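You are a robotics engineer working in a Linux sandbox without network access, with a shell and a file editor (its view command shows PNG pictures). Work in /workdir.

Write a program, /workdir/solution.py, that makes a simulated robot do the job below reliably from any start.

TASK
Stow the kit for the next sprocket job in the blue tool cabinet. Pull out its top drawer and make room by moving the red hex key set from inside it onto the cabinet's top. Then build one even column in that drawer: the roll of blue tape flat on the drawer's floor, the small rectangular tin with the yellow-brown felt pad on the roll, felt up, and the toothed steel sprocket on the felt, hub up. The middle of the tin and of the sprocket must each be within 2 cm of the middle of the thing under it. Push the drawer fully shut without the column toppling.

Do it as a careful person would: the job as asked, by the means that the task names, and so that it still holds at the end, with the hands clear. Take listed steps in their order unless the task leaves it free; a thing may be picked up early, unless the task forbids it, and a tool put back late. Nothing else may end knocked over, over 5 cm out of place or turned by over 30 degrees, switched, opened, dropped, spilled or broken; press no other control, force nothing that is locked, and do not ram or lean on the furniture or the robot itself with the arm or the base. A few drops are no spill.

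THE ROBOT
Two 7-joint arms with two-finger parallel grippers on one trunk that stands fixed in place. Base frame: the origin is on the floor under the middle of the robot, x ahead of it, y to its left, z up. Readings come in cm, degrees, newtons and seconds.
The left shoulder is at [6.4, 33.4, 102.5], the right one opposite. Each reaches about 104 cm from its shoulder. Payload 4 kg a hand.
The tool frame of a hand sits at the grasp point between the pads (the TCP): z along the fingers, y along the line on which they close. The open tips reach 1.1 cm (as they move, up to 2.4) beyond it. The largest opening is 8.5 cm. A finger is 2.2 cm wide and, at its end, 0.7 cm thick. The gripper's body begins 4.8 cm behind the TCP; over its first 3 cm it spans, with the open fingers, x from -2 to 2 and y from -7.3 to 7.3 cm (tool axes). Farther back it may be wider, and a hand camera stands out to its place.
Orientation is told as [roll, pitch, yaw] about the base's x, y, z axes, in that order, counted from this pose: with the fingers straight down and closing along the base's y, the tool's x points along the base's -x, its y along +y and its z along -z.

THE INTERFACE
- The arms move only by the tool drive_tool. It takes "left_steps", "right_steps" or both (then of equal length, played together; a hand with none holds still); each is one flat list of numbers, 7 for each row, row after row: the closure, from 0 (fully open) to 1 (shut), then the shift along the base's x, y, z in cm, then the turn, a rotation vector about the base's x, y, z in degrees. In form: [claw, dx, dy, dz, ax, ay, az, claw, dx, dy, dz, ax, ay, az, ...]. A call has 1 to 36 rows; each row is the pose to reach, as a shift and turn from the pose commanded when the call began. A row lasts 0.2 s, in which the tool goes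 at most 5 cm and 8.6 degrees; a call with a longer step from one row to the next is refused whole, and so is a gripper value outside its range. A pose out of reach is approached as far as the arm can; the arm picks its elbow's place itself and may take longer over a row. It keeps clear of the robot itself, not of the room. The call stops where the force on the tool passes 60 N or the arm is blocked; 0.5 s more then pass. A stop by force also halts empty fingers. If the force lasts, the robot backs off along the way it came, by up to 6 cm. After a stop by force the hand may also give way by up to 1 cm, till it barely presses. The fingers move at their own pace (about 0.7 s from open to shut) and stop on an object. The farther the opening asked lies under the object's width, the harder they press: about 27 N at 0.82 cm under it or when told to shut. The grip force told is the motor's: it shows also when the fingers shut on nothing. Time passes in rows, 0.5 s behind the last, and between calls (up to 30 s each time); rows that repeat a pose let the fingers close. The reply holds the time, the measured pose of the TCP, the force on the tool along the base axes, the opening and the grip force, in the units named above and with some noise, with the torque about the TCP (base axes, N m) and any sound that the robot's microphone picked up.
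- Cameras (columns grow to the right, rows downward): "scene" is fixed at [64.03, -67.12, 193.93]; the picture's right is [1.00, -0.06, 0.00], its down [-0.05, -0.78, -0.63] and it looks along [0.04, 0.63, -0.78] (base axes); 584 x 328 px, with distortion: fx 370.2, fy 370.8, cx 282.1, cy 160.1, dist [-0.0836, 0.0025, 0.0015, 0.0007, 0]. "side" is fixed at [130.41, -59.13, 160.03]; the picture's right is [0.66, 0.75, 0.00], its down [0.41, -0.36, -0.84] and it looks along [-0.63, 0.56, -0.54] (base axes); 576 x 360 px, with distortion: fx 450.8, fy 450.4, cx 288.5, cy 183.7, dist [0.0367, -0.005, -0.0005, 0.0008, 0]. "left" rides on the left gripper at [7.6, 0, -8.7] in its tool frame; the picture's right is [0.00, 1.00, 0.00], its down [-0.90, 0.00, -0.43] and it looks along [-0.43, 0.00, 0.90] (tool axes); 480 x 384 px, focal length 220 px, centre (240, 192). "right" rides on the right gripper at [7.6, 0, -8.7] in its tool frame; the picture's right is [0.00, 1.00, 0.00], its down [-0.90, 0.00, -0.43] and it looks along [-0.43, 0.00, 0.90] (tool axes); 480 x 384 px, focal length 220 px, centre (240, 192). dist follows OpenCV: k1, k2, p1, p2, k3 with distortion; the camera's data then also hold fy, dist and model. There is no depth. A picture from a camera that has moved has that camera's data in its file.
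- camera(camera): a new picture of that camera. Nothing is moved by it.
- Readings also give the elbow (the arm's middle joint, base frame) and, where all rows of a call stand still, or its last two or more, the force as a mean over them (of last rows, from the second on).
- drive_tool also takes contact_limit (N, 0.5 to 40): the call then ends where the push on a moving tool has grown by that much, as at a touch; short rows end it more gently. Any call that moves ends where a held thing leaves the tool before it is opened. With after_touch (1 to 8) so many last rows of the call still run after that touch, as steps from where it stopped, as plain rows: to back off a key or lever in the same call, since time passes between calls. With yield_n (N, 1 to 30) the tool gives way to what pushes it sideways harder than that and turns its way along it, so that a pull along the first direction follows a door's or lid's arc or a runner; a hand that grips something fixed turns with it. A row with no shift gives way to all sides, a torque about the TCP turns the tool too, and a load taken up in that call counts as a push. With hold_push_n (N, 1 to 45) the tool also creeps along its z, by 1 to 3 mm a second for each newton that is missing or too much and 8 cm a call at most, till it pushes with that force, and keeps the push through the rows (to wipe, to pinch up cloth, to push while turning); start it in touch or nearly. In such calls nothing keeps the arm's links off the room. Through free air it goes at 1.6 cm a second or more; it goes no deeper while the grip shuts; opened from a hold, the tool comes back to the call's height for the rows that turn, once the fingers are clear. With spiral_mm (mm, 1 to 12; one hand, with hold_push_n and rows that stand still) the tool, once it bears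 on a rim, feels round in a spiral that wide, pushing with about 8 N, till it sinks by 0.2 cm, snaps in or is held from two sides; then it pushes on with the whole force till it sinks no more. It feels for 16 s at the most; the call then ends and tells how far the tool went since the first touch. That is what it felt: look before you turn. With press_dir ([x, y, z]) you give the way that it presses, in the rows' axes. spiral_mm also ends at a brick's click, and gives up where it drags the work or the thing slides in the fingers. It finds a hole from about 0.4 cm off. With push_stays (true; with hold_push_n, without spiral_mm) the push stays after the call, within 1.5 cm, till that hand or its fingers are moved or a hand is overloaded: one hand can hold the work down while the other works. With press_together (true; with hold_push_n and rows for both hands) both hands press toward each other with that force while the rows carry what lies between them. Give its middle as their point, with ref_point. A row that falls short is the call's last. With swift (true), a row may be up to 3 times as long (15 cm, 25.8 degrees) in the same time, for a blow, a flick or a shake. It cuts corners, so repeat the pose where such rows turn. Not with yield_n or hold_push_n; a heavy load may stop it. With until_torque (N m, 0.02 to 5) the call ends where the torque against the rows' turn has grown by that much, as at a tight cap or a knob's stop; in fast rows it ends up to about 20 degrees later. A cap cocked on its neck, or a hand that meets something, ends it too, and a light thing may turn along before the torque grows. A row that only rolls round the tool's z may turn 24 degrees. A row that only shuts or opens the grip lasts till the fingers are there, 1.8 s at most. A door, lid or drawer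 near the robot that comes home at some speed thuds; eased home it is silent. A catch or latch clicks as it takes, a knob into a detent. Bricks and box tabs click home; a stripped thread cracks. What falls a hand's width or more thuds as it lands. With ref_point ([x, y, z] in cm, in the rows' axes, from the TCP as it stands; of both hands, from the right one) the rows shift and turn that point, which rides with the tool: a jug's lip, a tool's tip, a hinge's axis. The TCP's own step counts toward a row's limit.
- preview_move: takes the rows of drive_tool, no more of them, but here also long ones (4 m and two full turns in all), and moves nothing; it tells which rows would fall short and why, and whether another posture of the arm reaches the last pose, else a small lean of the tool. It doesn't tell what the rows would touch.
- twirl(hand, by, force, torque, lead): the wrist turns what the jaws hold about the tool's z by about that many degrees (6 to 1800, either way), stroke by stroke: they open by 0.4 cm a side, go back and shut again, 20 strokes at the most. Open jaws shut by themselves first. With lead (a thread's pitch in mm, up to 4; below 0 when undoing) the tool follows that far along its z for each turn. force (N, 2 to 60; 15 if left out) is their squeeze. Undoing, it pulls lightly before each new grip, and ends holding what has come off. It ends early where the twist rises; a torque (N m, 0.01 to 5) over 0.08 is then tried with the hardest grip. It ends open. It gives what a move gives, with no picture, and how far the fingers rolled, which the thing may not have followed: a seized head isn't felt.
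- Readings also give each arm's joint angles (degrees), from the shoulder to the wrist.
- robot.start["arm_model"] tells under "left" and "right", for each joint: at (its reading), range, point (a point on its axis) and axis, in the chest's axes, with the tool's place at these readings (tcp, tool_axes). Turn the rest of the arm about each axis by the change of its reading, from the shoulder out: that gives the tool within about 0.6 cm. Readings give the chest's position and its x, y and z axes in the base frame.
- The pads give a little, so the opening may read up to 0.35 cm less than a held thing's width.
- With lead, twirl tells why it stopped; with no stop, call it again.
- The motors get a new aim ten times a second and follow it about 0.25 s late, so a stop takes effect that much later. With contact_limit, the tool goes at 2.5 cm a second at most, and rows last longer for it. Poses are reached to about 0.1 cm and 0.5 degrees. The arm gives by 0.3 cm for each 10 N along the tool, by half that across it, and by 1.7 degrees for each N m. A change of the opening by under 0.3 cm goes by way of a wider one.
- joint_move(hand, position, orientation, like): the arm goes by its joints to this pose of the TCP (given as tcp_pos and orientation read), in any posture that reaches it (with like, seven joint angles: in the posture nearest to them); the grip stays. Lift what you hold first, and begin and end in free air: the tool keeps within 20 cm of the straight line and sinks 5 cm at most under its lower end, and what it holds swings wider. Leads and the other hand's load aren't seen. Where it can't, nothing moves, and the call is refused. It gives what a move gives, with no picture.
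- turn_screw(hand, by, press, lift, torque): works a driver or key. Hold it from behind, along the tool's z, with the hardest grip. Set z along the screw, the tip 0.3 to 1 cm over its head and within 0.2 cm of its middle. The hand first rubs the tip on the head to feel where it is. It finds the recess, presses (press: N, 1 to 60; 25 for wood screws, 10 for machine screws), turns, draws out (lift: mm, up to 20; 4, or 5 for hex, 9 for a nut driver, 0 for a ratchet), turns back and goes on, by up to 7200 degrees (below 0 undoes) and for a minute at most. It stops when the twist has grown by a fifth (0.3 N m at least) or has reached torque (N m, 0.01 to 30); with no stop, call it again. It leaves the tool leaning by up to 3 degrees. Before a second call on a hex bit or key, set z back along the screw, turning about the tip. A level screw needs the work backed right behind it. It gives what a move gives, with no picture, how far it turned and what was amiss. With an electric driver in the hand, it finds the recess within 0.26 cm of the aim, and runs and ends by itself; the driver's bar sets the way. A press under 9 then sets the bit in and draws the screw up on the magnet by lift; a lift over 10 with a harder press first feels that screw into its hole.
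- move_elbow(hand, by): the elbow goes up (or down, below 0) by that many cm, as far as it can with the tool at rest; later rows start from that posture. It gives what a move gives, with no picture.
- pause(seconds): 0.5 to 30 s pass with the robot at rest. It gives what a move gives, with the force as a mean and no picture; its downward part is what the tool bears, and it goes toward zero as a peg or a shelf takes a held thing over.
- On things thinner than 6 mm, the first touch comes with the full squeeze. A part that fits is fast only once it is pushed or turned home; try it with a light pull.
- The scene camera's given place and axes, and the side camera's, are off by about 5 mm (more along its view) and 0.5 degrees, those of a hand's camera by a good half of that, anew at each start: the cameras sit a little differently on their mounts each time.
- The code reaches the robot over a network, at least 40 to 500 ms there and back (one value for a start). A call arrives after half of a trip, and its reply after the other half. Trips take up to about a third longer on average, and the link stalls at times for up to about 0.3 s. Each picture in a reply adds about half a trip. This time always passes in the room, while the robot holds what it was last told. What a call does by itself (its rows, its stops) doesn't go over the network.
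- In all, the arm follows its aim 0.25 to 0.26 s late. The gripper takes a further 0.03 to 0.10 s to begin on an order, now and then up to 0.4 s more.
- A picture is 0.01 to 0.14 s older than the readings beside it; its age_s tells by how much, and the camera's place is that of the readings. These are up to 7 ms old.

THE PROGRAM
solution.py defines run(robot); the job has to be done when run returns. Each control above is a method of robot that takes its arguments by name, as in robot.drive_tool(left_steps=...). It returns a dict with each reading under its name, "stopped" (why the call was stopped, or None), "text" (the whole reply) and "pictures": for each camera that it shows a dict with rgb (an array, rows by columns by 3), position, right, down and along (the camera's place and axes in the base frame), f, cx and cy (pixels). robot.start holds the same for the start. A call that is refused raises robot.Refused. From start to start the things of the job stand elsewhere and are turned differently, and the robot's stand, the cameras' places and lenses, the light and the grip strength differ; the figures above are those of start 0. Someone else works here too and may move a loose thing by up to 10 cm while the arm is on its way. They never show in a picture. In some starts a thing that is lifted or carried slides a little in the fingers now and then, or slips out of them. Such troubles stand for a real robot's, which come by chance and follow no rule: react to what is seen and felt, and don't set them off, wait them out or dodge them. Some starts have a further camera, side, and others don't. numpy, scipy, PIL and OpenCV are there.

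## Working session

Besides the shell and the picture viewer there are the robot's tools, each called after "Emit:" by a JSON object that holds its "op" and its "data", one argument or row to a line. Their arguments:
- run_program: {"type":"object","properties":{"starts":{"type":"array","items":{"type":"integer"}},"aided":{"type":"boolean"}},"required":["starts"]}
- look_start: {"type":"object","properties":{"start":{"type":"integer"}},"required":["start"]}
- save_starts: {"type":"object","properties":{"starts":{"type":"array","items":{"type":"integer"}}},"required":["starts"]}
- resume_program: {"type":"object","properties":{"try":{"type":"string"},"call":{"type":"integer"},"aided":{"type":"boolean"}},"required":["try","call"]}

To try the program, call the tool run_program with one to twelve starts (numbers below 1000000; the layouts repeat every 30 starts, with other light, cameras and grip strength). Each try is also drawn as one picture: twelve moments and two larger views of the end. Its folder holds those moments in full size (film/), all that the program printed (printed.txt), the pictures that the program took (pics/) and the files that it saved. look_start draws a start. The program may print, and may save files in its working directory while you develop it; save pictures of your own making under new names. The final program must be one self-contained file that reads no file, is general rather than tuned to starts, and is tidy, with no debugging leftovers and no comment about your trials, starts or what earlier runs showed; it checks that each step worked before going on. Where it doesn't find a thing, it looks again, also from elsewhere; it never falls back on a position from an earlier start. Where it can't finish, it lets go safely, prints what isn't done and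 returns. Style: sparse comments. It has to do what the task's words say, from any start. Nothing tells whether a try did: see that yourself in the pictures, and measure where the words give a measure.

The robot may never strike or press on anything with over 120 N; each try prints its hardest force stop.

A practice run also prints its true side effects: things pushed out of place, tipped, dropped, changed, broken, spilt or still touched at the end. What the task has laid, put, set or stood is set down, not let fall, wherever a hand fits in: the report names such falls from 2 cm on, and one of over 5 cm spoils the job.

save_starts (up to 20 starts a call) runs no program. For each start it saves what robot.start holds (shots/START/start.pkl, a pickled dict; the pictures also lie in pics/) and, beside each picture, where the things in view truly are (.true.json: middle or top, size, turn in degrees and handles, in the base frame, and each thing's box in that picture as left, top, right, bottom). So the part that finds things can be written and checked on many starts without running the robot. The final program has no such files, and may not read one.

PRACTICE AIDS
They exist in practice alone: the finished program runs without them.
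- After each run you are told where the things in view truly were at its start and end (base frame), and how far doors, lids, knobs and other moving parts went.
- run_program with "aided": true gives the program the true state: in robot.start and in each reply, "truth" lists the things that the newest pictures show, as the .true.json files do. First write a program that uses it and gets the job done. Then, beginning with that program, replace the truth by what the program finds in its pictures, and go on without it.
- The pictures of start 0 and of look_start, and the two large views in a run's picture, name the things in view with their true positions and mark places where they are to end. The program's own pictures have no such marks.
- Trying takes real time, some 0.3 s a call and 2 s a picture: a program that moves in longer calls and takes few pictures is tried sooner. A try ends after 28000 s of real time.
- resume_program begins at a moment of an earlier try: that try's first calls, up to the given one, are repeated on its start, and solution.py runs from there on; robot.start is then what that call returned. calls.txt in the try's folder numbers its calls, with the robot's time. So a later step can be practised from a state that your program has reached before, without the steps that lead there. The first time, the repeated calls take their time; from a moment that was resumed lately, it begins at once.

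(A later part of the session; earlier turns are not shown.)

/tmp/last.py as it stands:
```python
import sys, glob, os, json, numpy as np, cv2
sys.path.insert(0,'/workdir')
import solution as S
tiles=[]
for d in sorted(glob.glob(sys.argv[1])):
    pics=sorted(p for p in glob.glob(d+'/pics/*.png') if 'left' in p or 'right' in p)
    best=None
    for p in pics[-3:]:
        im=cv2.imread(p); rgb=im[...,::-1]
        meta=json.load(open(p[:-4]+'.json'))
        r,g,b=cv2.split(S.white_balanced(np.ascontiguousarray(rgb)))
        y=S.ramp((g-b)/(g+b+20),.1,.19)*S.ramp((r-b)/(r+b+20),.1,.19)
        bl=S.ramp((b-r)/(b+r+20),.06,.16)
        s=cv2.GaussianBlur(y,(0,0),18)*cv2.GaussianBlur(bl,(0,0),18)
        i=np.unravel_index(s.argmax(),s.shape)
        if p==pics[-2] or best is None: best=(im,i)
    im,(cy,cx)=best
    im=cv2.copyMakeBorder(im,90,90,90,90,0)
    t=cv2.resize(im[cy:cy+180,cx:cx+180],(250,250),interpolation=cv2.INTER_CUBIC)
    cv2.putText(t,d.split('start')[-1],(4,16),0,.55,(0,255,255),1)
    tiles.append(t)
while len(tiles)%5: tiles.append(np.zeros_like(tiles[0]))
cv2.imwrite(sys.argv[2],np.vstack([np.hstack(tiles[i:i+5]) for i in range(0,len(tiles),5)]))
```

View /tmp/out025.png

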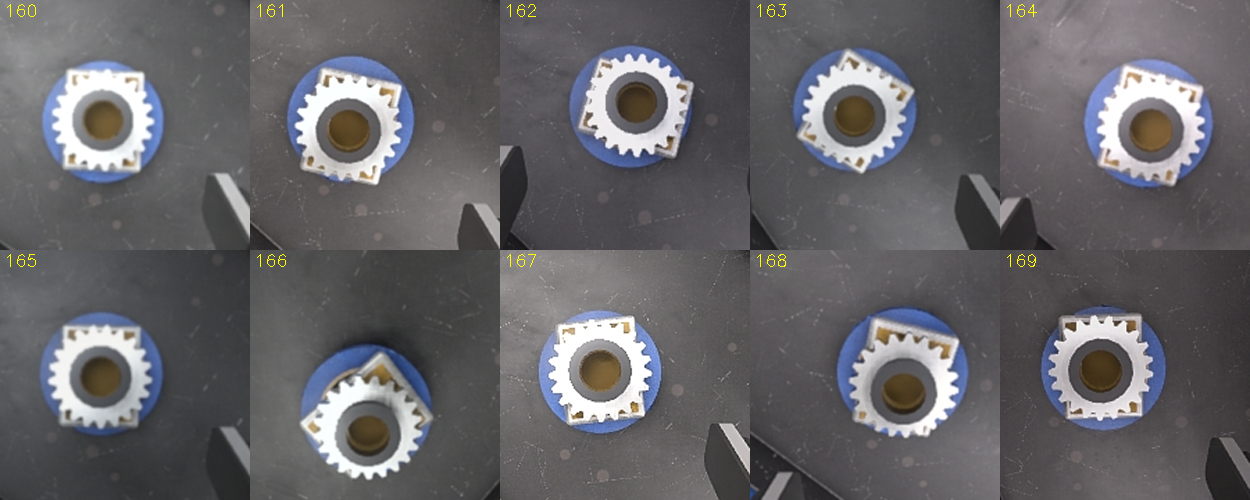

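View /tmp/m165.png

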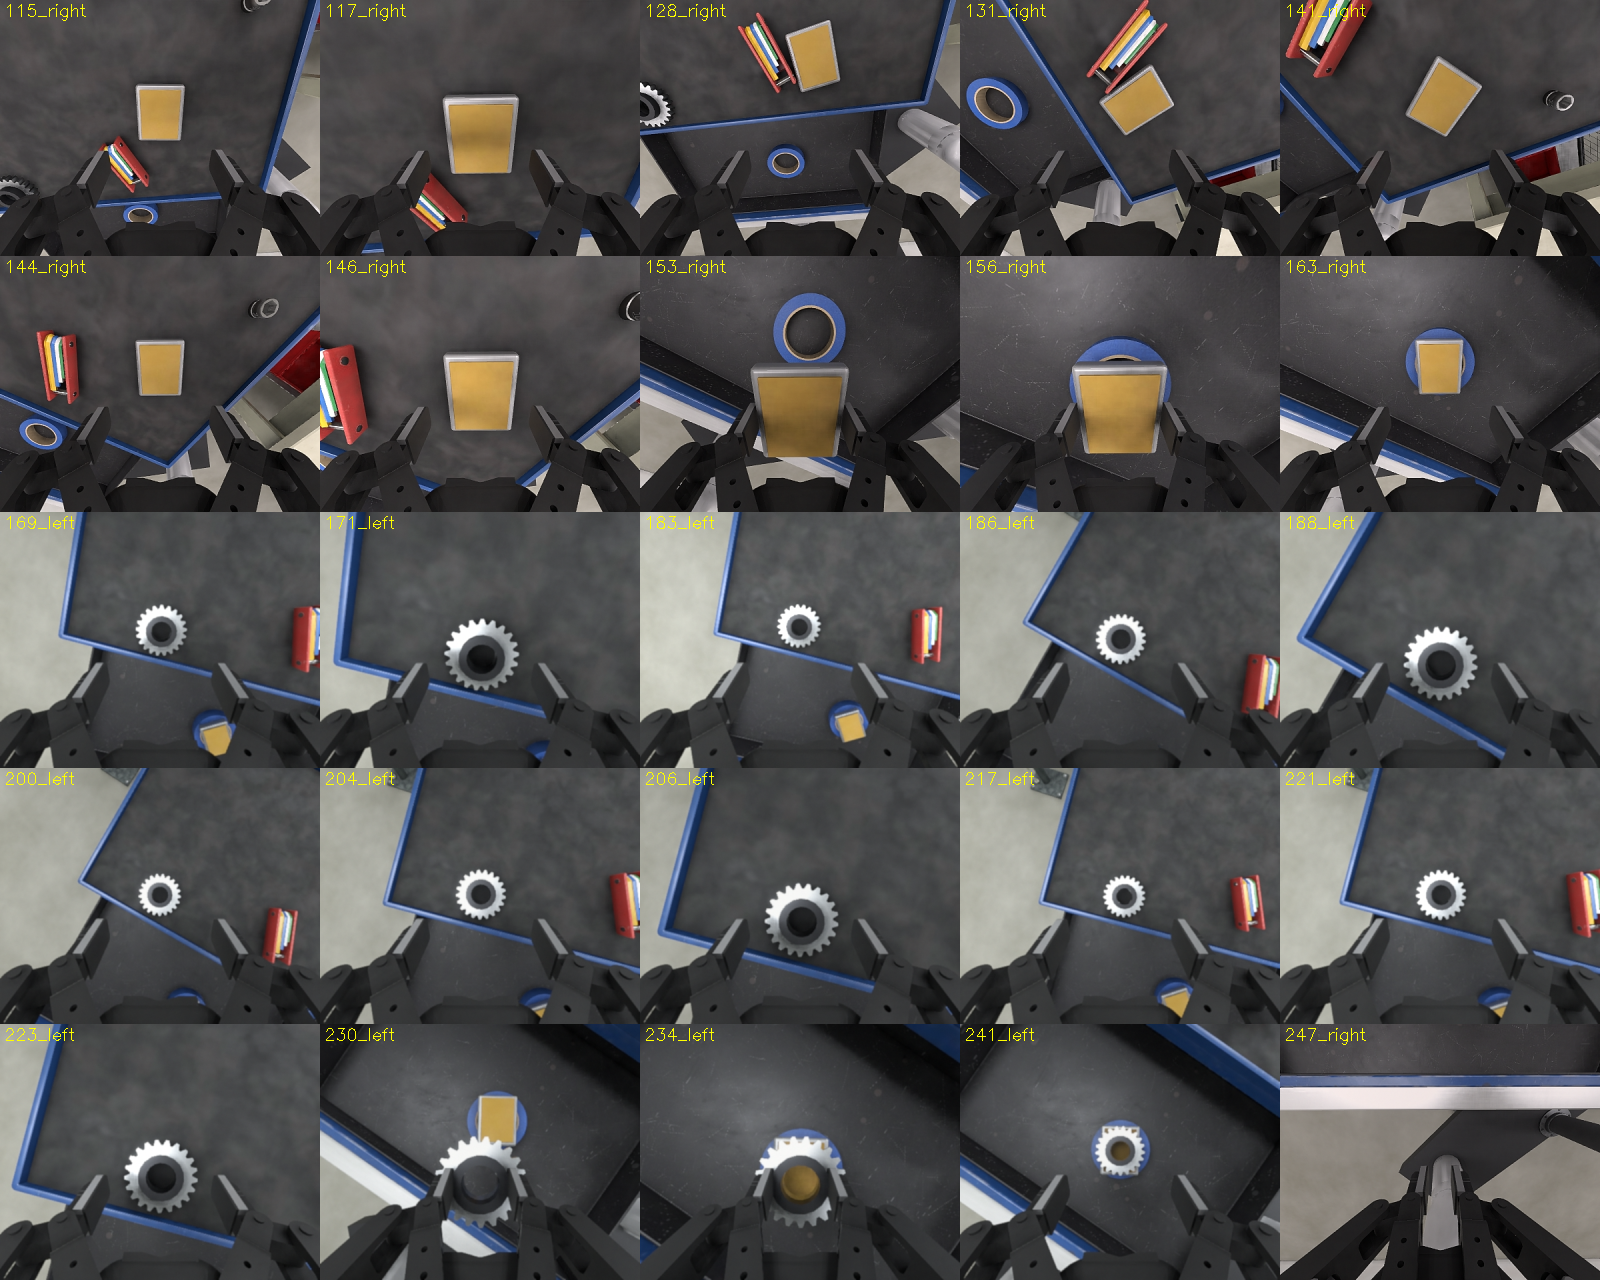

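Emit:
{"op": "run_program", "data": {
  "starts": [170,171,172,173,174,175,176,177,178,179]
}}

```text
start 170: the program ran to its end; ended at 403 s after 160 calls; force stops 0; side effects: none; picture: runs/026_start170/film.png
truly, at the start (base frame, cm): top tool cabinet drawer middle [60.2, -17.8, 87.2], slid to 0.0 (shut 0.0, open 37.5); tool cabinet top top [67.2, -24.7, 96.0], turned -135.0 degrees; masking tape middle [59.3, -37.4, 97.2], turned 154.0 degrees; oiled felt pad middle [68.8, -24.5, 96.9], turned -82.0 degrees; timing sprocket middle [78.0, -2.3, 97.2], turned 112.0 degrees; socket middle [62.9, -51.5, 97.4], turned -135.0 degrees
truly, at the end (base frame, cm): top tool cabinet drawer middle [60.2, -17.8, 87.2], slid to -0.0 (shut 0.0, open 37.5); hex key set middle [56.6, -18.7, 97.4], turned 82.0 degrees; tool cabinet top top [67.2, -24.7, 96.0], turned -135.0 degrees; masking tape middle [61.3, -24.7, 86.5], turned 150.0 degrees; oiled felt pad middle [61.2, -24.7, 88.7], turned -102.0 degrees; timing sprocket middle [61.3, -24.6, 90.8], turned 112.0 degrees
truly, parts that move: top tool cabinet drawer slides from 0 (shut) to 375 (open) mm: 0 at the start, 0 to 358.9 on the way, -0 at the end; second tool cabinet drawer slides from 0 (shut) to 375 (open) mm: 0 at the start, 0 to 0 on the way, 0 at the end; third tool cabinet drawer slides from 0 (shut) to 375 (open) mm: 0 at the start, 0 to 0 on the way, 0 at the end; fourth tool cabinet drawer slides from 0 (shut) to 375 (open) mm: 0 at the start, 0 to 0 on the way, 0 at the end
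Trying again: the hex key set slipped.

start 171: the program ran to its end; ended at 436 s after 153 calls; force stops 0; side effects: none; picture: runs/026_start171/film.png
truly, at the start (base frame, cm): top tool cabinet drawer middle [56.7, -21.3, 87.2], slid to 0.0 (shut 0.0, open 37.5); tool cabinet top top [63.6, -28.3, 96.0], turned -135.0 degrees; masking tape middle [67.6, -28.7, 97.2], turned -73.0 degrees; oiled felt pad middle [78.8, -16.4, 96.9], turned 163.0 degrees; timing sprocket middle [64.9, -4.8, 97.2], turned -33.0 degrees
truly, at the end (base frame, cm): top tool cabinet drawer middle [56.7, -21.3, 87.2], slid to -0.0 (shut 0.0, open 37.5); hex key set middle [50.2, -24.8, 97.4], turned -147.0 degrees; tool cabinet top top [63.6, -28.3, 96.0], turned -135.0 degrees; masking tape middle [60.4, -25.1, 86.5], turned -74.0 degrees; oiled felt pad middle [60.6, -25.0, 88.7], turned 163.0 degrees; timing sprocket middle [60.4, -25.0, 90.8], turned -22.0 degrees
truly, parts that move: top tool cabinet drawer slides from 0 (shut) to 375 (open) mm: 0 at the start, 0 to 360.1 on the way, -0 at the end; second tool cabinet drawer slides from 0 (shut) to 375 (open) mm: 0 at the start, 0 to 0 on the way, 0 at the end; third tool cabinet drawer slides from 0 (shut) to 375 (open) mm: 0 at the start, 0 to 0 on the way, 0 at the end; fourth tool cabinet drawer slides from 0 (shut) to 375 (open) mm: 0 at the start, 0 to 0 on the way, 0 at the end
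Trying again: the hex key set did not arrive (stopped in row 11 (right hand): the held thing left the tool; the commanded pose is now the measured one).

start 172: the program ran to its end; ended at 456 s after 168 calls; force stops 0; side effects: none; picture: runs/026_start172/film.png
truly, at the start (base frame, cm): top tool cabinet drawer middle [56.7, -21.3, 87.2], slid to 0.0 (shut 0.0, open 37.5); tool cabinet top top [63.6, -28.3, 96.0], turned -135.0 degrees; masking tape middle [55.4, -36.6, 97.2], turned -124.0 degrees; oiled felt pad middle [38.5, -33.5, 96.9], turned 113.0 degrees; timing sprocket middle [76.5, -12.1, 97.2], turned 164.0 degrees; socket middle [52.1, -47.8, 97.4], turned -135.0 degrees; second tool cabinet drawer middle [56.7, -21.3, 77.9], slid to 0.0 (shut 0.0, open 37.5)
truly, at the end (base frame, cm): top tool cabinet drawer middle [56.7, -21.3, 87.2], slid to -0.0 (shut 0.0, open 37.5); hex key set middle [57.4, -17.8, 97.4], turned 158.0 degrees; tool cabinet top top [63.6, -28.3, 96.0], turned -135.0 degrees; masking tape middle [60.2, -24.9, 86.5], turned -124.0 degrees; oiled felt pad middle [59.9, -24.9, 88.7], turned 113.0 degrees; timing sprocket middle [59.9, -24.8, 90.8], turned 173.0 degrees
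truly, parts that move: top tool cabinet drawer slides from 0 (shut) to 375 (open) mm: 0 at the start, 0 to 359.7 on the way, -0 at the end; second tool cabinet drawer slides from 0 (shut) to 375 (open) mm: 0 at the start, 0 to 0 on the way, 0 at the end; third tool cabinet drawer slides from 0 (shut) to 375 (open) mm: 0 at the start, 0 to 0 on the way, 0 at the end; fourth tool cabinet drawer slides from 0 (shut) to 375 (open) mm: 0 at the start, 0 to 0 on the way, 0 at the end
Trying again: the hex key set did not arrive (stopped in row 17 (right hand): the held thing left the tool; the commanded pose is now the measured one).
Trying again: the felt tin did not arrive (stopped in row 5 (right hand): the held thing left the tool; the commanded pose is now the measured one).

start 173: the program ran to its end; ended at 340 s after 136 calls; force stops 0; side effects: none; picture: runs/026_start173/film.png
truly, at the start (base frame, cm): top tool cabinet drawer middle [53.1, -17.8, 87.2], slid to 0.0 (shut 0.0, open 37.5); tool cabinet top top [60.1, -24.7, 96.0], turned -135.0 degrees; masking tape middle [31.0, -34.7, 97.2], turned 84.0 degrees; oiled felt pad middle [49.6, -12.9, 96.9], turned 39.0 degrees; timing sprocket middle [71.8, -25.7, 97.2], turned -34.0 degrees; socket middle [46.7, -52.3, 97.4], turned -135.0 degrees
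truly, at the end (base frame, cm): top tool cabinet drawer middle [53.1, -17.8, 87.2], slid to -0.0 (shut 0.0, open 37.5); hex key set middle [44.1, -26.6, 97.4], turned -99.0 degrees; tool cabinet top top [60.1, -24.7, 96.0], turned -135.0 degrees; masking tape middle [55.5, -20.1, 86.5], turned 86.0 degrees; oiled felt pad middle [55.5, -20.2, 88.7], turned 39.0 degrees; timing sprocket middle [55.7, -20.3, 90.8], turned -23.0 degrees
truly, parts that move: top tool cabinet drawer slides from 0 (shut) to 375 (open) mm: 0 at the start, 0 to 328.4 on the way, -0 at the end; second tool cabinet drawer slides from 0 (shut) to 375 (open) mm: 0 at the start, 0 to 0 on the way, 0 at the end; third tool cabinet drawer slides from 0 (shut) to 375 (open) mm: 0 at the start, 0 to 0 on the way, 0 at the end; fourth tool cabinet drawer slides from 0 (shut) to 375 (open) mm: 0 at the start, 0 to 0 on the way, 0 at the end

start 174: the program ran to its end; ended at 356 s after 150 calls; force stops 0; side effects: none; picture: runs/026_start174/film.png
truly, at the start (base frame, cm): top tool cabinet drawer middle [56.7, -21.3, 87.2], slid to 0.0 (shut 0.0, open 37.5); tool cabinet top top [63.6, -28.3, 96.0], turned -135.0 degrees; masking tape middle [53.9, -37.2, 97.2], turned 48.0 degrees; oiled felt pad middle [62.1, -23.6, 96.9], turned 63.0 degrees; timing sprocket middle [82.5, -20.7, 97.2], turned 13.0 degrees; socket middle [52.5, -53.5, 97.4], turned -135.0 degrees; second tool cabinet drawer middle [56.7, -21.3, 77.9], slid to 0.0 (shut 0.0, open 37.5)
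truly, at the end (base frame, cm): top tool cabinet drawer middle [56.7, -21.3, 87.2], slid to -0.0 (shut 0.0, open 37.5); hex key set middle [39.0, -36.3, 97.4], turned -69.0 degrees; tool cabinet top top [63.6, -28.3, 96.0], turned -135.0 degrees; masking tape middle [60.1, -24.8, 86.5], turned 48.0 degrees; oiled felt pad middle [60.0, -24.9, 88.7], turned 63.0 degrees; timing sprocket middle [60.1, -24.8, 90.8], turned 22.0 degrees
truly, parts that move: top tool cabinet drawer slides from 0 (shut) to 375 (open) mm: 0 at the start, 0 to 357.8 on the way, -0 at the end; second tool cabinet drawer slides from 0 (shut) to 375 (open) mm: 0 at the start, 0 to 0 on the way, 0 at the end; third tool cabinet drawer slides from 0 (shut) to 375 (open) mm: 0 at the start, 0 to 0 on the way, 0 at the end; fourth tool cabinet drawer slides from 0 (shut) to 375 (open) mm: 0 at the start, 0 to 0 on the way, 0 at the end
Trying again: the tape roll did not arrive (it slipped).

start 175: the program ran to its end; ended at 413 s after 139 calls; force stops 0; side effects: none; picture: runs/026_start175/film.png
truly, at the start (base frame, cm): top tool cabinet drawer middle [56.7, -21.3, 87.2], slid to 0.0 (shut 0.0, open 37.5); tool cabinet top top [63.6, -28.3, 96.0], turned -135.0 degrees; masking tape middle [52.1, -21.8, 97.2], turned -176.0 degrees; oiled felt pad middle [72.7, -18.8, 96.9], turned 130.0 degrees; timing sprocket middle [62.5, -4.0, 97.2], turned -61.0 degrees; second tool cabinet drawer middle [56.7, -21.3, 77.9], slid to 0.0 (shut 0.0, open 37.5); socket middle [60.7, -56.4, 97.4], turned -135.0 degrees
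truly, at the end (base frame, cm): top tool cabinet drawer middle [56.7, -21.3, 87.2], slid to -0.0 (shut 0.0, open 37.5); hex key set middle [40.3, -37.7, 97.4], turned -105.0 degrees; tool cabinet top top [63.6, -28.3, 96.0], turned -135.0 degrees; masking tape middle [60.2, -24.9, 86.5], turned -176.0 degrees; oiled felt pad middle [60.2, -24.8, 88.7], turned 130.0 degrees; timing sprocket middle [60.1, -24.9, 90.8], turned -67.0 degrees
truly, parts that move: top tool cabinet drawer slides from 0 (shut) to 375 (open) mm: 0 at the start, 0 to 359.7 on the way, -0 at the end; second tool cabinet drawer slides from 0 (shut) to 375 (open) mm: 0 at the start, 0 to 0 on the way, 0 at the end; third tool cabinet drawer slides from 0 (shut) to 375 (open) mm: 0 at the start, 0 to 0 on the way, 0 at the end; fourth tool cabinet drawer slides from 0 (shut) to 375 (open) mm: 0 at the start, 0 to 0 on the way, 0 at the end

start 176: the program ran to its end; ended at 355 s after 136 calls; force stops 0; side effects: none; picture: runs/026_start176/film.png
truly, at the start (base frame, cm): top tool cabinet drawer middle [53.1, -17.8, 87.2], slid to 0.0 (shut 0.0, open 37.5); tool cabinet top top [60.1, -24.7, 96.0], turned -135.0 degrees; masking tape middle [60.4, -38.5, 97.2], turned -71.0 degrees; oiled felt pad middle [39.1, -22.3, 96.9], turned 134.0 degrees; timing sprocket middle [51.6, -13.6, 97.2], turned -59.0 degrees; socket middle [55.9, -51.6, 97.4], turned -135.0 degrees; second tool cabinet drawer middle [53.1, -17.8, 77.9], slid to 0.0 (shut 0.0, open 37.5)
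truly, at the end (base frame, cm): top tool cabinet drawer middle [53.1, -17.8, 87.2], slid to -0.0 (shut 0.0, open 37.5); hex key set middle [52.4, -27.0, 97.4], turned -7.0 degrees; tool cabinet top top [60.1, -24.7, 96.0], turned -135.0 degrees; masking tape middle [55.7, -20.4, 86.5], turned -71.0 degrees; oiled felt pad middle [55.6, -20.3, 88.7], turned 134.0 degrees; timing sprocket middle [55.5, -20.3, 90.8], turned -59.0 degrees
truly, parts that move: top tool cabinet drawer slides from 0 (shut) to 375 (open) mm: 0 at the start, 0 to 330.3 on the way, -0 at the end; second tool cabinet drawer slides from 0 (shut) to 375 (open) mm: 0 at the start, 0 to 0 on the way, 0 at the end; third tool cabinet drawer slides from 0 (shut) to 375 (open) mm: 0 at the start, 0 to 0 on the way, 0 at the end; fourth tool cabinet drawer slides from 0 (shut) to 375 (open) mm: 0 at the start, 0 to 0 on the way, 0 at the end

start 177: the program ran to its end; ended at 371 s after 137 calls; force stops 0; side effects: none; picture: runs/026_start177/film.png
truly, at the start (base frame, cm): top tool cabinet drawer middle [56.7, -21.3, 87.2], slid to 0.0 (shut 0.0, open 37.5); tool cabinet top top [63.6, -28.3, 96.0], turned -135.0 degrees; masking tape middle [47.5, -51.1, 97.2], turned -117.0 degrees; oiled felt pad middle [49.6, -22.5, 96.9], turned -116.0 degrees; timing sprocket middle [84.7, -16.5, 97.2], turned 43.0 degrees; socket middle [58.8, -47.3, 97.4], turned -135.0 degrees; second tool cabinet drawer middle [56.7, -21.3, 77.9], slid to 0.0 (shut 0.0, open 37.5)
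truly, at the end (base frame, cm): top tool cabinet drawer middle [56.7, -21.3, 87.2], slid to -0.0 (shut 0.0, open 37.5); hex key set middle [49.9, -36.0, 97.4], turned -47.0 degrees; tool cabinet top top [63.6, -28.3, 96.0], turned -135.0 degrees; masking tape middle [60.4, -25.1, 86.5], turned -117.0 degrees; oiled felt pad middle [60.5, -25.0, 88.7], turned -117.0 degrees; timing sprocket middle [60.5, -25.1, 90.8], turned 38.0 degrees
truly, parts that move: top tool cabinet drawer slides from 0 (shut) to 375 (open) mm: 0 at the start, 0 to 358.2 on the way, -0 at the end; second tool cabinet drawer slides from 0 (shut) to 375 (open) mm: 0 at the start, 0 to 0 on the way, 0 at the end; third tool cabinet drawer slides from 0 (shut) to 375 (open) mm: 0 at the start, 0 to 0 on the way, 0 at the end; fourth tool cabinet drawer slides from 0 (shut) to 375 (open) mm: 0 at the start, 0 to 0 on the way, 0 at the end

start 178: the program ran to its end; ended at 368 s after 137 calls; force stops 0; side effects: none; picture: runs/026_start178/film.png
truly, at the start (base frame, cm): top tool cabinet drawer middle [63.7, -21.3, 87.2], slid to 0.0 (shut 0.0, open 37.5); tool cabinet top top [70.7, -28.3, 96.0], turned -135.0 degrees; masking tape middle [53.3, -23.9, 97.2], turned 101.0 degrees; oiled felt pad middle [77.5, -30.1, 96.9], turned -123.0 degrees; timing sprocket middle [77.1, -4.8, 97.2], turned 36.0 degrees; socket middle [57.6, -55.6, 97.4], turned -135.0 degrees; second tool cabinet drawer middle [63.7, -21.3, 77.9], slid to 0.0 (shut 0.0, open 37.5)
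truly, at the end (base frame, cm): top tool cabinet drawer middle [63.7, -21.3, 87.2], slid to -0.0 (shut 0.0, open 37.5); hex key set middle [47.4, -37.7, 97.4], turned 83.0 degrees; tool cabinet top top [70.7, -28.3, 96.0], turned -135.0 degrees; masking tape middle [64.4, -27.6, 86.5], turned 99.0 degrees; oiled felt pad middle [64.4, -27.3, 88.7], turned -83.0 degrees; timing sprocket middle [64.3, -27.3, 90.8], turned 36.0 degrees
truly, parts that move: top tool cabinet drawer slides from 0 (shut) to 375 (open) mm: 0 at the start, 0 to 357.7 on the way, -0 at the end; second tool cabinet drawer slides from 0 (shut) to 375 (open) mm: 0 at the start, 0 to 0 on the way, 0 at the end; third tool cabinet drawer slides from 0 (shut) to 375 (open) mm: 0 at the start, 0 to 0 on the way, 0 at the end; fourth tool cabinet drawer slides from 0 (shut) to 375 (open) mm: 0 at the start, 0 to 0 on the way, 0 at the end

start 179: the program ran to its end; ended at 487 s after 154 calls; force stops 0; side effects: none; picture: runs/026_start179/film.png
truly, at the start (base frame, cm): top tool cabinet drawer middle [60.1, 25.0, 87.2], slid to 0.0 (shut 0.0, open 37.5); tool cabinet top top [70.0, 25.0, 96.0], turned -90.0 degrees; masking tape middle [54.1, 0.6, 97.2], turned 168.0 degrees; oiled felt pad middle [80.6, 23.9, 96.9], turned 13.0 degrees; timing sprocket middle [69.0, 39.7, 97.2], turned -151.0 degrees; socket middle [85.1, 3.0, 97.4], turned -90.0 degrees; second tool cabinet drawer middle [60.1, 25.0, 77.9], slid to 0.0 (shut 0.0, open 37.5)
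truly, at the end (base frame, cm): top tool cabinet drawer middle [60.1, 25.0, 87.2], slid to -0.0 (shut 0.0, open 37.5); hex key set middle [58.6, 22.2, 97.4], turned 127.0 degrees; tool cabinet top top [70.0, 25.0, 96.0], turned -90.0 degrees; masking tape middle [63.4, 10.5, 86.5], turned 164.0 degrees; oiled felt pad middle [63.3, 10.5, 88.7], turned 33.0 degrees; timing sprocket middle [63.3, 10.5, 90.8], turned -142.0 degrees
truly, parts that move: top tool cabinet drawer slides from 0 (shut) to 375 (open) mm: 0 at the start, 0 to 312.5 on the way, -0 at the end; second tool cabinet drawer slides from 0 (shut) to 375 (open) mm: 0 at the start, 0 to 0 on the way, 0 at the end; third tool cabinet drawer slides from 0 (shut) to 375 (open) mm: 0 at the start, 0 to 0 on the way, 0 at the end; fourth tool cabinet drawer slides from 0 (shut) to 375 (open) mm: 0 at the start, 0 to 0 on the way, 0 at the end
```

```bash
cd /workdir && cmp solution.py dev/final_v4.py && cmp solution.py runs/026_start179/solution.py && echo same; python3 /tmp/last.py 'runs/026_*' /tmp/out026.png; rm -rf __pycache__; for d in runs/025_* runs/026_*; do echo "$d $(grep -c 'Trying again' $d/printed.txt) $(grep -c 'Stopped\|Not done\|Warning' $d/printed.txt)"; done
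```

```text
same
runs/025_start160 0 0
runs/025_start161 0 0
runs/025_start162 1 0
runs/025_start163 0 0
runs/025_start164 0 0
runs/025_start165 4 0
runs/025_start166 1 0
runs/025_start167 0 0
runs/025_start168 0 0
runs/025_start169 0 0
runs/026_start170 1 0
runs/026_start171 1 0
runs/026_start172 2 0
runs/026_start173 0 0
runs/026_start174 1 0
runs/026_start175 0 0
runs/026_start176 0 0
runs/026_start177 0 0
runs/026_start178 0 0
runs/026_start179 0 0
```

View /tmp/out026.png

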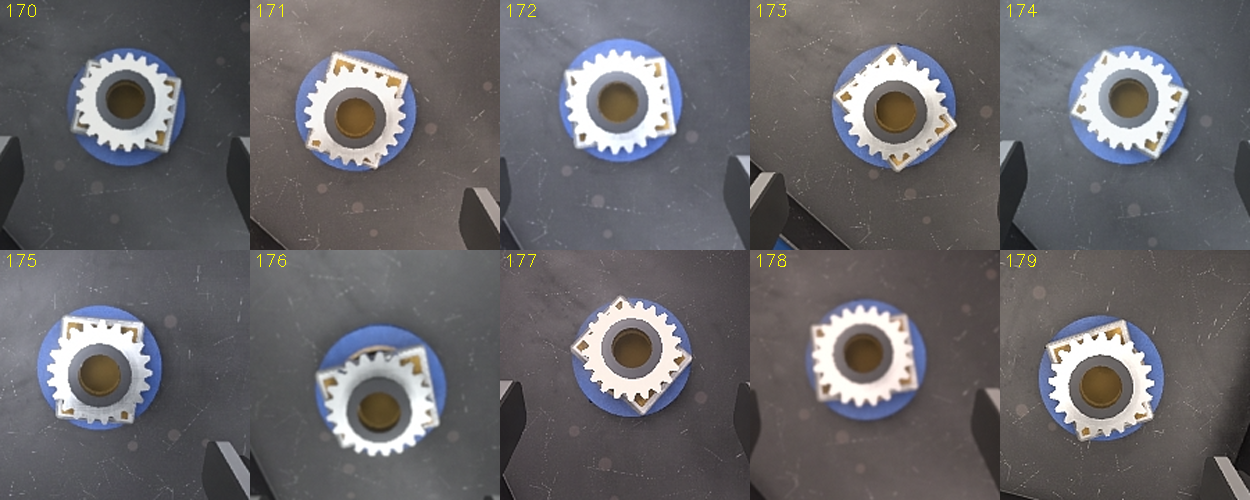

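View /workdir/runs/026_start170/film.png

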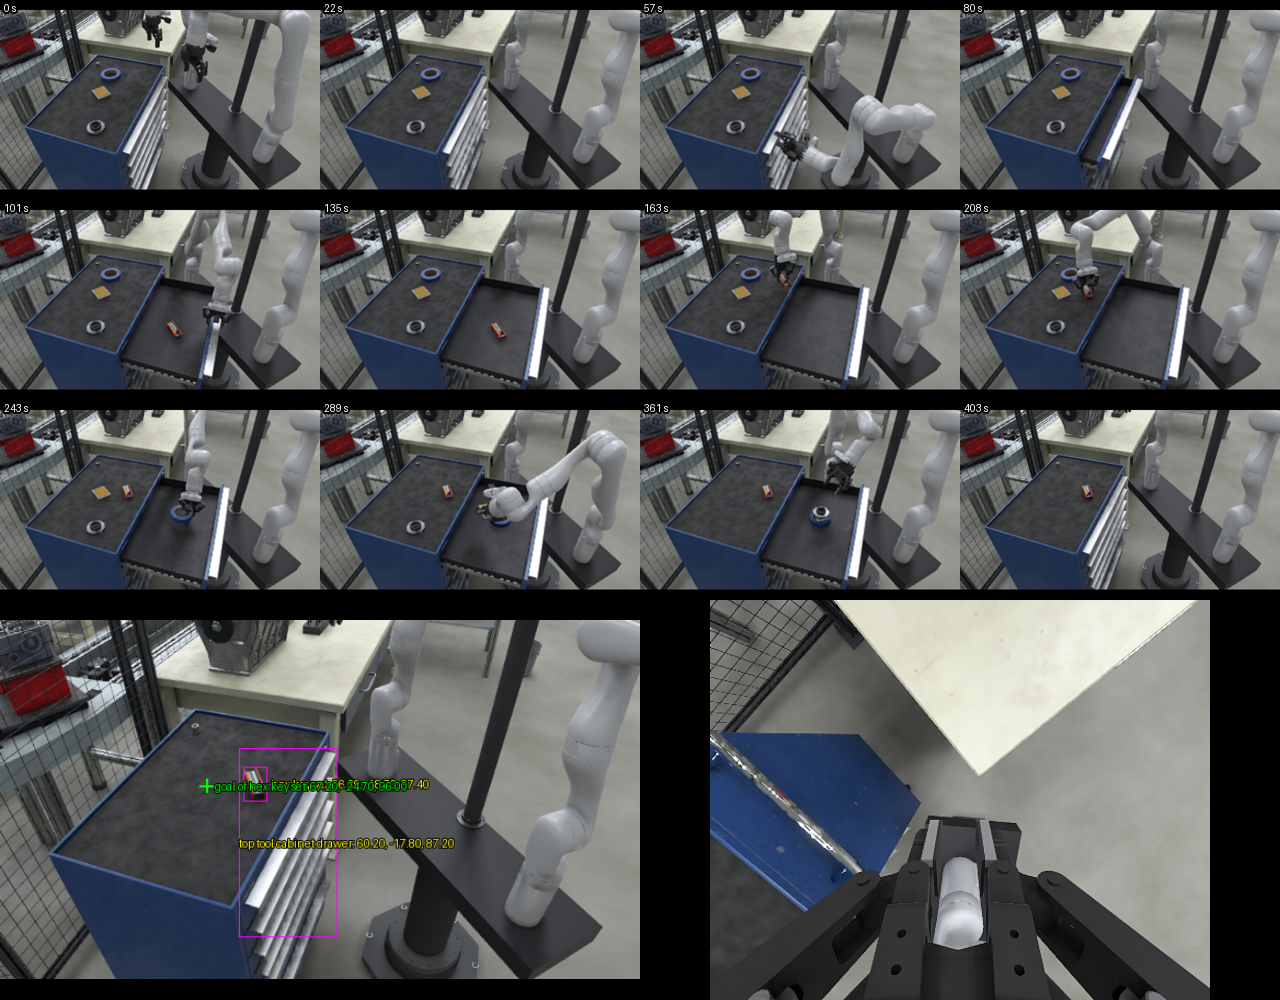

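Emit:
{"op": "run_program", "data": {
  "starts": [180,181,182,183,184,185,186,187,188,189]
}}

```text
start 180: the program ran to its end; ended at 373 s after 166 calls; force stops 0; side effects: none; picture: runs/027_start180/film.png
truly, at the start (base frame, cm): top tool cabinet drawer middle [70.8, 7.2, 87.2], slid to 0.0 (shut 0.0, open 37.5); tool cabinet top top [77.8, 14.1, 96.0], turned -45.0 degrees; masking tape middle [75.4, 25.2, 97.2], turned 123.0 degrees; oiled felt pad middle [78.2, 3.1, 96.9], turned -10.0 degrees; timing sprocket middle [63.4, 37.5, 97.2], turned 63.0 degrees
truly, at the end (base frame, cm): top tool cabinet drawer middle [70.8, 7.2, 87.2], slid to -0.0 (shut 0.0, open 37.5); hex key set middle [54.5, 20.7, 97.4], turned -177.0 degrees; tool cabinet top top [77.8, 14.1, 96.0], turned -45.0 degrees; masking tape middle [64.5, 20.7, 86.5], turned 123.0 degrees; oiled felt pad middle [64.6, 20.8, 88.7], turned 6.0 degrees; timing sprocket middle [64.7, 20.9, 90.8], turned 43.0 degrees
truly, parts that move: top tool cabinet drawer slides from 0 (shut) to 375 (open) mm: 0 at the start, 0 to 358.6 on the way, -0 at the end; second tool cabinet drawer slides from 0 (shut) to 375 (open) mm: 0 at the start, 0 to 0 on the way, 0 at the end; third tool cabinet drawer slides from 0 (shut) to 375 (open) mm: 0 at the start, 0 to 0 on the way, 0 at the end; fourth tool cabinet drawer slides from 0 (shut) to 375 (open) mm: 0 at the start, 0 to 0 on the way, 0 at the end
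Trying again: the tape roll did not arrive (it slipped).
Trying again: the felt tin did not arrive (stopped in row 5 (left hand): the held thing left the tool; the commanded pose is now the measured one).

start 181: the program ran to its end; ended at 361 s after 133 calls; force stops 0; side effects: none; picture: runs/027_start181/film.png
truly, at the start (base frame, cm): top tool cabinet drawer middle [56.7, -21.3, 87.2], slid to 0.0 (shut 0.0, open 37.5); tool cabinet top top [63.6, -28.3, 96.0], turned -135.0 degrees; masking tape middle [47.5, -35.8, 97.2], turned -148.0 degrees; oiled felt pad middle [69.2, -18.5, 96.9], turned -140.0 degrees; timing sprocket middle [56.6, -15.5, 97.2], turned -15.0 degrees; socket middle [52.5, -48.2, 97.4], turned -135.0 degrees
truly, at the end (base frame, cm): top tool cabinet drawer middle [56.7, -21.3, 87.2], slid to -0.0 (shut 0.0, open 37.5); hex key set middle [58.9, -27.5, 97.4], turned 76.0 degrees; tool cabinet top top [63.6, -28.3, 96.0], turned -135.0 degrees; masking tape middle [60.2, -24.7, 86.5], turned -149.0 degrees; oiled felt pad middle [60.3, -24.8, 88.7], turned -141.0 degrees; timing sprocket middle [60.3, -24.9, 90.8], turned -8.0 degrees
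truly, parts that move: top tool cabinet drawer slides from 0 (shut) to 375 (open) mm: 0 at the start, 0 to 356.9 on the way, -0 at the end; second tool cabinet drawer slides from 0 (shut) to 375 (open) mm: 0 at the start, 0 to 0 on the way, 0 at the end; third tool cabinet drawer slides from 0 (shut) to 375 (open) mm: 0 at the start, 0 to 0 on the way, 0 at the end; fourth tool cabinet drawer slides from 0 (shut) to 375 (open) mm: 0 at the start, 0 to 0 on the way, 0 at the end

start 182: the program ran to its end; ended at 332 s after 135 calls; force stops 0; side effects: none; picture: runs/027_start182/film.png
truly, at the start (base frame, cm): top tool cabinet drawer middle [63.7, -21.3, 87.2], slid to 0.0 (shut 0.0, open 37.5); tool cabinet top top [70.7, -28.3, 96.0], turned -135.0 degrees; masking tape middle [59.8, -35.1, 97.2], turned 43.0 degrees; oiled felt pad middle [63.0, -21.1, 96.9], turned 117.0 degrees; timing sprocket middle [67.6, -8.5, 97.2], turned 21.0 degrees; socket middle [57.8, -46.5, 97.4], turned -135.0 degrees
truly, at the end (base frame, cm): top tool cabinet drawer middle [63.7, -21.3, 87.2], slid to -0.0 (shut 0.0, open 37.5); hex key set middle [45.9, -36.4, 97.4], turned 54.0 degrees; tool cabinet top top [70.7, -28.3, 96.0], turned -135.0 degrees; masking tape middle [64.5, -27.7, 86.5], turned 44.0 degrees; oiled felt pad middle [64.4, -27.7, 88.7], turned 116.0 degrees; timing sprocket middle [64.4, -27.8, 90.8], turned 21.0 degrees
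truly, parts that move: top tool cabinet drawer slides from 0 (shut) to 375 (open) mm: 0 at the start, 0 to 356.1 on the way, -0 at the end; second tool cabinet drawer slides from 0 (shut) to 375 (open) mm: 0 at the start, 0 to 0 on the way, 0 at the end; third tool cabinet drawer slides from 0 (shut) to 375 (open) mm: 0 at the start, 0 to 0 on the way, 0 at the end; fourth tool cabinet drawer slides from 0 (shut) to 375 (open) mm: 0 at the start, 0 to 0 on the way, 0 at the end

start 183: the program ran to its end; ended at 360 s after 147 calls; force stops 0; side effects: none; picture: runs/027_start183/film.png
truly, at the start (base frame, cm): top tool cabinet drawer middle [56.7, -21.3, 87.2], slid to 0.0 (shut 0.0, open 37.5); tool cabinet top top [63.6, -28.3, 96.0], turned -135.0 degrees; masking tape middle [43.6, -29.3, 97.2], turned -133.0 degrees; oiled felt pad middle [72.7, -34.8, 96.9], turned -131.0 degrees; timing sprocket middle [56.2, -11.5, 97.2], turned -16.0 degrees; second tool cabinet drawer middle [56.7, -21.3, 77.9], slid to 0.0 (shut 0.0, open 37.5); socket middle [62.2, -58.0, 97.4], turned -135.0 degrees
truly, at the end (base frame, cm): top tool cabinet drawer middle [56.7, -21.3, 87.2], slid to -0.0 (shut 0.0, open 37.5); hex key set middle [58.6, -27.7, 97.4], turned 15.0 degrees; tool cabinet top top [63.6, -28.3, 96.0], turned -135.0 degrees; masking tape middle [60.3, -24.7, 86.5], turned -134.0 degrees; oiled felt pad middle [60.2, -24.8, 88.7], turned -129.0 degrees; timing sprocket middle [60.3, -24.8, 90.8], turned -17.0 degrees
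truly, parts that move: top tool cabinet drawer slides from 0 (shut) to 375 (open) mm: 0 at the start, 0 to 358.5 on the way, -0 at the end; second tool cabinet drawer slides from 0 (shut) to 375 (open) mm: 0 at the start, 0 to 0 on the way, 0 at the end; third tool cabinet drawer slides from 0 (shut) to 375 (open) mm: 0 at the start, 0 to 0 on the way, 0 at the end; fourth tool cabinet drawer slides from 0 (shut) to 375 (open) mm: 0 at the start, 0 to 0 on the way, 0 at the end
Trying again: the felt tin did not arrive (stopped in row 5 (right hand): the held thing left the tool; the commanded pose is now the measured one).

start 184: the program ran to its end; ended at 419 s after 166 calls; force stops 0; side effects: none; picture: runs/027_start184/film.png
truly, at the start (base frame, cm): top tool cabinet drawer middle [53.1, -17.8, 87.2], slid to 0.0 (shut 0.0, open 37.5); tool cabinet top top [60.1, -24.7, 96.0], turned -135.0 degrees; masking tape middle [56.8, -35.7, 97.2], turned -156.0 degrees; oiled felt pad middle [38.6, -33.2, 96.9], turned 140.0 degrees; timing sprocket middle [69.2, -23.5, 97.2], turned -147.0 degrees; socket middle [47.3, -51.7, 97.4], turned -135.0 degrees; second tool cabinet drawer middle [53.1, -17.8, 77.9], slid to 0.0 (shut 0.0, open 37.5)
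truly, at the end (base frame, cm): top tool cabinet drawer middle [53.1, -17.8, 87.2], slid to -0.0 (shut 0.0, open 37.5); hex key set middle [52.3, -15.5, 97.4], turned 49.0 degrees; tool cabinet top top [60.1, -24.7, 96.0], turned -135.0 degrees; masking tape middle [55.7, -20.2, 86.5], turned -155.0 degrees; oiled felt pad middle [55.7, -20.1, 88.7], turned 140.0 degrees; timing sprocket middle [55.7, -20.1, 90.8], turned -148.0 degrees
truly, parts that move: top tool cabinet drawer slides from 0 (shut) to 375 (open) mm: 0 at the start, 0 to 328.8 on the way, -0 at the end; second tool cabinet drawer slides from 0 (shut) to 375 (open) mm: 0 at the start, 0 to 0 on the way, 0 at the end; third tool cabinet drawer slides from 0 (shut) to 375 (open) mm: 0 at the start, 0 to 0 on the way, 0 at the end; fourth tool cabinet drawer slides from 0 (shut) to 375 (open) mm: 0 at the start, 0 to 0 on the way, 0 at the end
Trying again: the hex key set did not arrive (stopped in row 5 (right hand): the held thing left the tool; the commanded pose is now the measured one).

start 185: the program ran to its end; ended at 391 s after 136 calls; force stops 0; side effects: none; picture: runs/027_start185/film.png
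truly, at the start (base frame, cm): top tool cabinet drawer middle [56.7, -21.3, 87.2], slid to 0.0 (shut 0.0, open 37.5); tool cabinet top top [63.6, -28.3, 96.0], turned -135.0 degrees; masking tape middle [45.7, -24.7, 97.2], turned -42.0 degrees; oiled felt pad middle [57.3, -34.4, 96.9], turned 4.0 degrees; timing sprocket middle [73.3, 2.4, 97.2], turned 21.0 degrees; socket middle [59.7, -46.4, 97.4], turned -135.0 degrees; second tool cabinet drawer middle [56.7, -21.3, 77.9], slid to 0.0 (shut 0.0, open 37.5)
truly, at the end (base frame, cm): top tool cabinet drawer middle [56.7, -21.3, 87.2], slid to -0.0 (shut 0.0, open 37.5); hex key set middle [38.9, -36.4, 97.4], turned 68.0 degrees; tool cabinet top top [63.6, -28.3, 96.0], turned -135.0 degrees; masking tape middle [60.1, -24.9, 86.5], turned -43.0 degrees; oiled felt pad middle [60.1, -24.9, 88.7], turned 4.0 degrees; timing sprocket middle [60.2, -24.9, 90.8], turned 0.0 degrees
truly, parts that move: top tool cabinet drawer slides from 0 (shut) to 375 (open) mm: 0 at the start, 0 to 358.7 on the way, -0 at the end; second tool cabinet drawer slides from 0 (shut) to 375 (open) mm: 0 at the start, 0 to 0 on the way, 0 at the end; third tool cabinet drawer slides from 0 (shut) to 375 (open) mm: 0 at the start, 0 to 0 on the way, 0 at the end; fourth tool cabinet drawer slides from 0 (shut) to 375 (open) mm: 0 at the start, 0 to 0 on the way, 0 at the end

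start 186: the program ran to its end; ended at 390 s after 160 calls; force stops 0; side effects: none; picture: runs/027_start186/film.png
truly, at the start (base frame, cm): top tool cabinet drawer middle [63.7, 21.3, 87.2], slid to 0.0 (shut 0.0, open 37.5); tool cabinet top top [70.7, 28.3, 96.0], turned -45.0 degrees; masking tape middle [83.2, 10.1, 97.2], turned -135.0 degrees; oiled felt pad middle [59.5, 34.6, 96.9], turned 160.0 degrees; timing sprocket middle [46.8, 28.3, 97.2], turned -52.0 degrees
truly, at the end (base frame, cm): top tool cabinet drawer middle [63.7, 21.3, 87.2], slid to -0.0 (shut 0.0, open 37.5); hex key set middle [58.3, 49.1, 97.4], turned 136.0 degrees; tool cabinet top top [70.7, 28.3, 96.0], turned -45.0 degrees; masking tape middle [64.4, 27.8, 86.5], turned -115.0 degrees; oiled felt pad middle [64.1, 27.9, 88.7], turned 160.0 degrees; timing sprocket middle [64.1, 27.8, 90.8], turned -52.0 degrees
truly, parts that move: top tool cabinet drawer slides from 0 (shut) to 375 (open) mm: 0 at the start, 0 to 361 on the way, -0 at the end; second tool cabinet drawer slides from 0 (shut) to 375 (open) mm: 0 at the start, 0 to 0 on the way, 0 at the end; third tool cabinet drawer slides from 0 (shut) to 375 (open) mm: 0 at the start, 0 to 0 on the way, 0 at the end; fourth tool cabinet drawer slides from 0 (shut) to 375 (open) mm: 0 at the start, 0 to 0 on the way, 0 at the end
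Trying again: the hex key set did not arrive (it slipped).

start 187: the program ran to its end; ended at 390 s after 154 calls; force stops 0; side effects: none; picture: runs/027_start187/film.png
truly, at the start (base frame, cm): top tool cabinet drawer middle [60.2, -17.8, 87.2], slid to 0.0 (shut 0.0, open 37.5); tool cabinet top top [67.2, -24.7, 96.0], turned -135.0 degrees; masking tape middle [55.6, -32.0, 97.2], turned 116.0 degrees; oiled felt pad middle [65.4, -7.3, 96.9], turned -65.0 degrees; timing sprocket middle [85.6, -10.5, 97.2], turned -29.0 degrees
truly, at the end (base frame, cm): top tool cabinet drawer middle [60.2, -17.8, 87.2], slid to -0.0 (shut 0.0, open 37.5); hex key set middle [56.6, -18.7, 97.4], turned 61.0 degrees; tool cabinet top top [67.2, -24.7, 96.0], turned -135.0 degrees; masking tape middle [61.2, -24.4, 86.5], turned 120.0 degrees; oiled felt pad middle [61.2, -24.6, 88.7], turned -105.0 degrees; timing sprocket middle [61.0, -24.6, 90.8], turned -46.0 degrees
truly, parts that move: top tool cabinet drawer slides from 0 (shut) to 375 (open) mm: 0 at the start, 0 to 357.3 on the way, -0 at the end; second tool cabinet drawer slides from 0 (shut) to 375 (open) mm: 0 at the start, 0 to 0 on the way, 0 at the end; third tool cabinet drawer slides from 0 (shut) to 375 (open) mm: 0 at the start, 0 to 0 on the way, 0 at the end; fourth tool cabinet drawer slides from 0 (shut) to 375 (open) mm: 0 at the start, 0 to 0 on the way, 0 at the end
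Trying again: the tape roll did not arrive (stopped in row 26 (right hand): the held thing left the tool; the commanded pose is now the measured one).

start 188: the program ran to its end; ended at 357 s after 134 calls; force stops 0; side effects: none; picture: runs/027_start188/film.png
truly, at the start (base frame, cm): top tool cabinet drawer middle [60.2, -24.8, 87.2], slid to 0.0 (shut 0.0, open 37.5); tool cabinet top top [67.2, -31.8, 96.0], turned -135.0 degrees; masking tape middle [45.5, -48.6, 97.2], turned -22.0 degrees; oiled felt pad middle [73.3, -25.0, 96.9], turned -36.0 degrees; timing sprocket middle [75.0, -3.1, 97.2], turned -26.0 degrees; socket middle [61.7, -51.4, 97.4], turned -135.0 degrees
truly, at the end (base frame, cm): top tool cabinet drawer middle [60.2, -24.8, 87.2], slid to -0.0 (shut 0.0, open 37.5); hex key set middle [52.6, -29.8, 97.4], turned -44.0 degrees; tool cabinet top top [67.2, -31.8, 96.0], turned -135.0 degrees; masking tape middle [63.8, -28.3, 86.5], turned -21.0 degrees; oiled felt pad middle [63.7, -28.3, 88.7], turned -36.0 degrees; timing sprocket middle [63.9, -28.3, 90.8], turned -26.0 degrees
truly, parts that move: top tool cabinet drawer slides from 0 (shut) to 375 (open) mm: 0 at the start, 0 to 359.2 on the way, -0 at the end; second tool cabinet drawer slides from 0 (shut) to 375 (open) mm: 0 at the start, 0 to 0 on the way, 0 at the end; third tool cabinet drawer slides from 0 (shut) to 375 (open) mm: 0 at the start, 0 to 0 on the way, 0 at the end; fourth tool cabinet drawer slides from 0 (shut) to 375 (open) mm: 0 at the start, 0 to 0 on the way, 0 at the end

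start 189: the program ran to its end; ended at 396 s after 148 calls; force stops 0; side effects: none; picture: runs/027_start189/film.png
truly, at the start (base frame, cm): top tool cabinet drawer middle [70.1, 10.0, 87.2], slid to 0.0 (shut 0.0, open 37.5); tool cabinet top top [80.0, 10.0, 96.0], turned -90.0 degrees; masking tape middle [90.8, -6.0, 97.2], turned -1.0 degrees; oiled felt pad middle [71.4, -13.3, 96.9], turned -155.0 degrees; timing sprocket middle [77.7, 20.3, 97.2], turned -147.0 degrees
truly, at the end (base frame, cm): top tool cabinet drawer middle [70.1, 10.0, 87.2], slid to -0.0 (shut 0.0, open 37.5); hex key set middle [68.3, 11.0, 97.4], turned -30.0 degrees; tool cabinet top top [80.0, 10.0, 96.0], turned -90.0 degrees; masking tape middle [74.9, 0.1, 86.5], turned 75.0 degrees; oiled felt pad middle [74.7, 0.2, 88.7], turned -155.0 degrees; timing sprocket middle [74.6, 0.0, 90.8], turned -147.0 degrees
truly, parts that move: top tool cabinet drawer slides from 0 (shut) to 375 (open) mm: 0 at the start, 0 to 359.2 on the way, -0 at the end; second tool cabinet drawer slides from 0 (shut) to 375 (open) mm: 0 at the start, 0 to 0 on the way, 0 at the end; third tool cabinet drawer slides from 0 (shut) to 375 (open) mm: 0 at the start, 0 to 0 on the way, 0 at the end; fourth tool cabinet drawer slides from 0 (shut) to 375 (open) mm: 0 at the start, 0 to 0 on the way, 0 at the end
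```

```bash
cd /workdir && cmp solution.py runs/027_start189/solution.py && cmp solution.py runs/025_start160/solution.py && echo same; python3 /tmp/last.py 'runs/027_*' /tmp/out027.png; rm -rf __pycache__; echo "tries with a retry:" $(grep -l 'Trying again' runs/02[567]_*/printed.txt | wc -l); echo "retries:" $(cat runs/02[567]_*/printed.txt | grep -c 'Trying again'); echo "of them slips:" $(cat runs/02[567]_*/printed.txt | grep -c 'slipped\|left the tool'); echo "stops/warnings:" $(cat runs/02[567]_*/printed.txt | grep -c 'Stopped\|Not done\|Warning'); grep -n '#' solution.py | cut -c1-130
```

```text
same
tries with a retry: 12
retries: 17
of them slips: 17
stops/warnings: 0
16:# The cabinet, in its own frame: u out of its front, v along the front, z up.
23:# Uprights of the robot's stand: x, y, radius, top.
144:    pos: np.ndarray      # middle of its underside
146:    match: float = 0.    # how well it fitted the picture
147:    seen: float = 0.     # the share of it that was in sight
148:    roll: int = 0        # 90 on its side, 180 upside down
171:    half: tuple = None  # half length and width, unless it is round
172:    colour: str = None  # what it is told by in a view
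173:    face: float = 0.    # height of that over its underside
174:    grip: float = 0.    # width between the pads when held
175:    gap: float = 0.     # opening for taking and letting go
176:    tips: float = 0.    # height of the fingertips over its underside
357:    axes: np.ndarray   # columns: right, down, along
779:SAFE_Z = 108.        # a hand changes posture no lower than this
780:CARRY_Z = 100.7      # underside of a carried thing
781:MEETING_Z = 110.     # middle of a thing that is passed from hand to hand
785:PUSH_U = LIP_U + 1.1  # the TCP when the side of the fingers touches the lip
1189:        self.active = set(HANDS)  # the hands that are not parked
1190:        self.hold = None          # hand, name, and the thing's place and heading in the tool frame
1191:        self.viewpoints = []      # plans of the looks so far
1192:        self.failed = []          # plans that did not work
1193:        self.misses = Counter()   # grips that failed in a row, for each thing
1194:        self.unsettled = {KEYS}   # things that have yet to be set down by hand
1210:    # Moving about
1235:    # Looking
1297:    # The drawer
1357:    # The things
```

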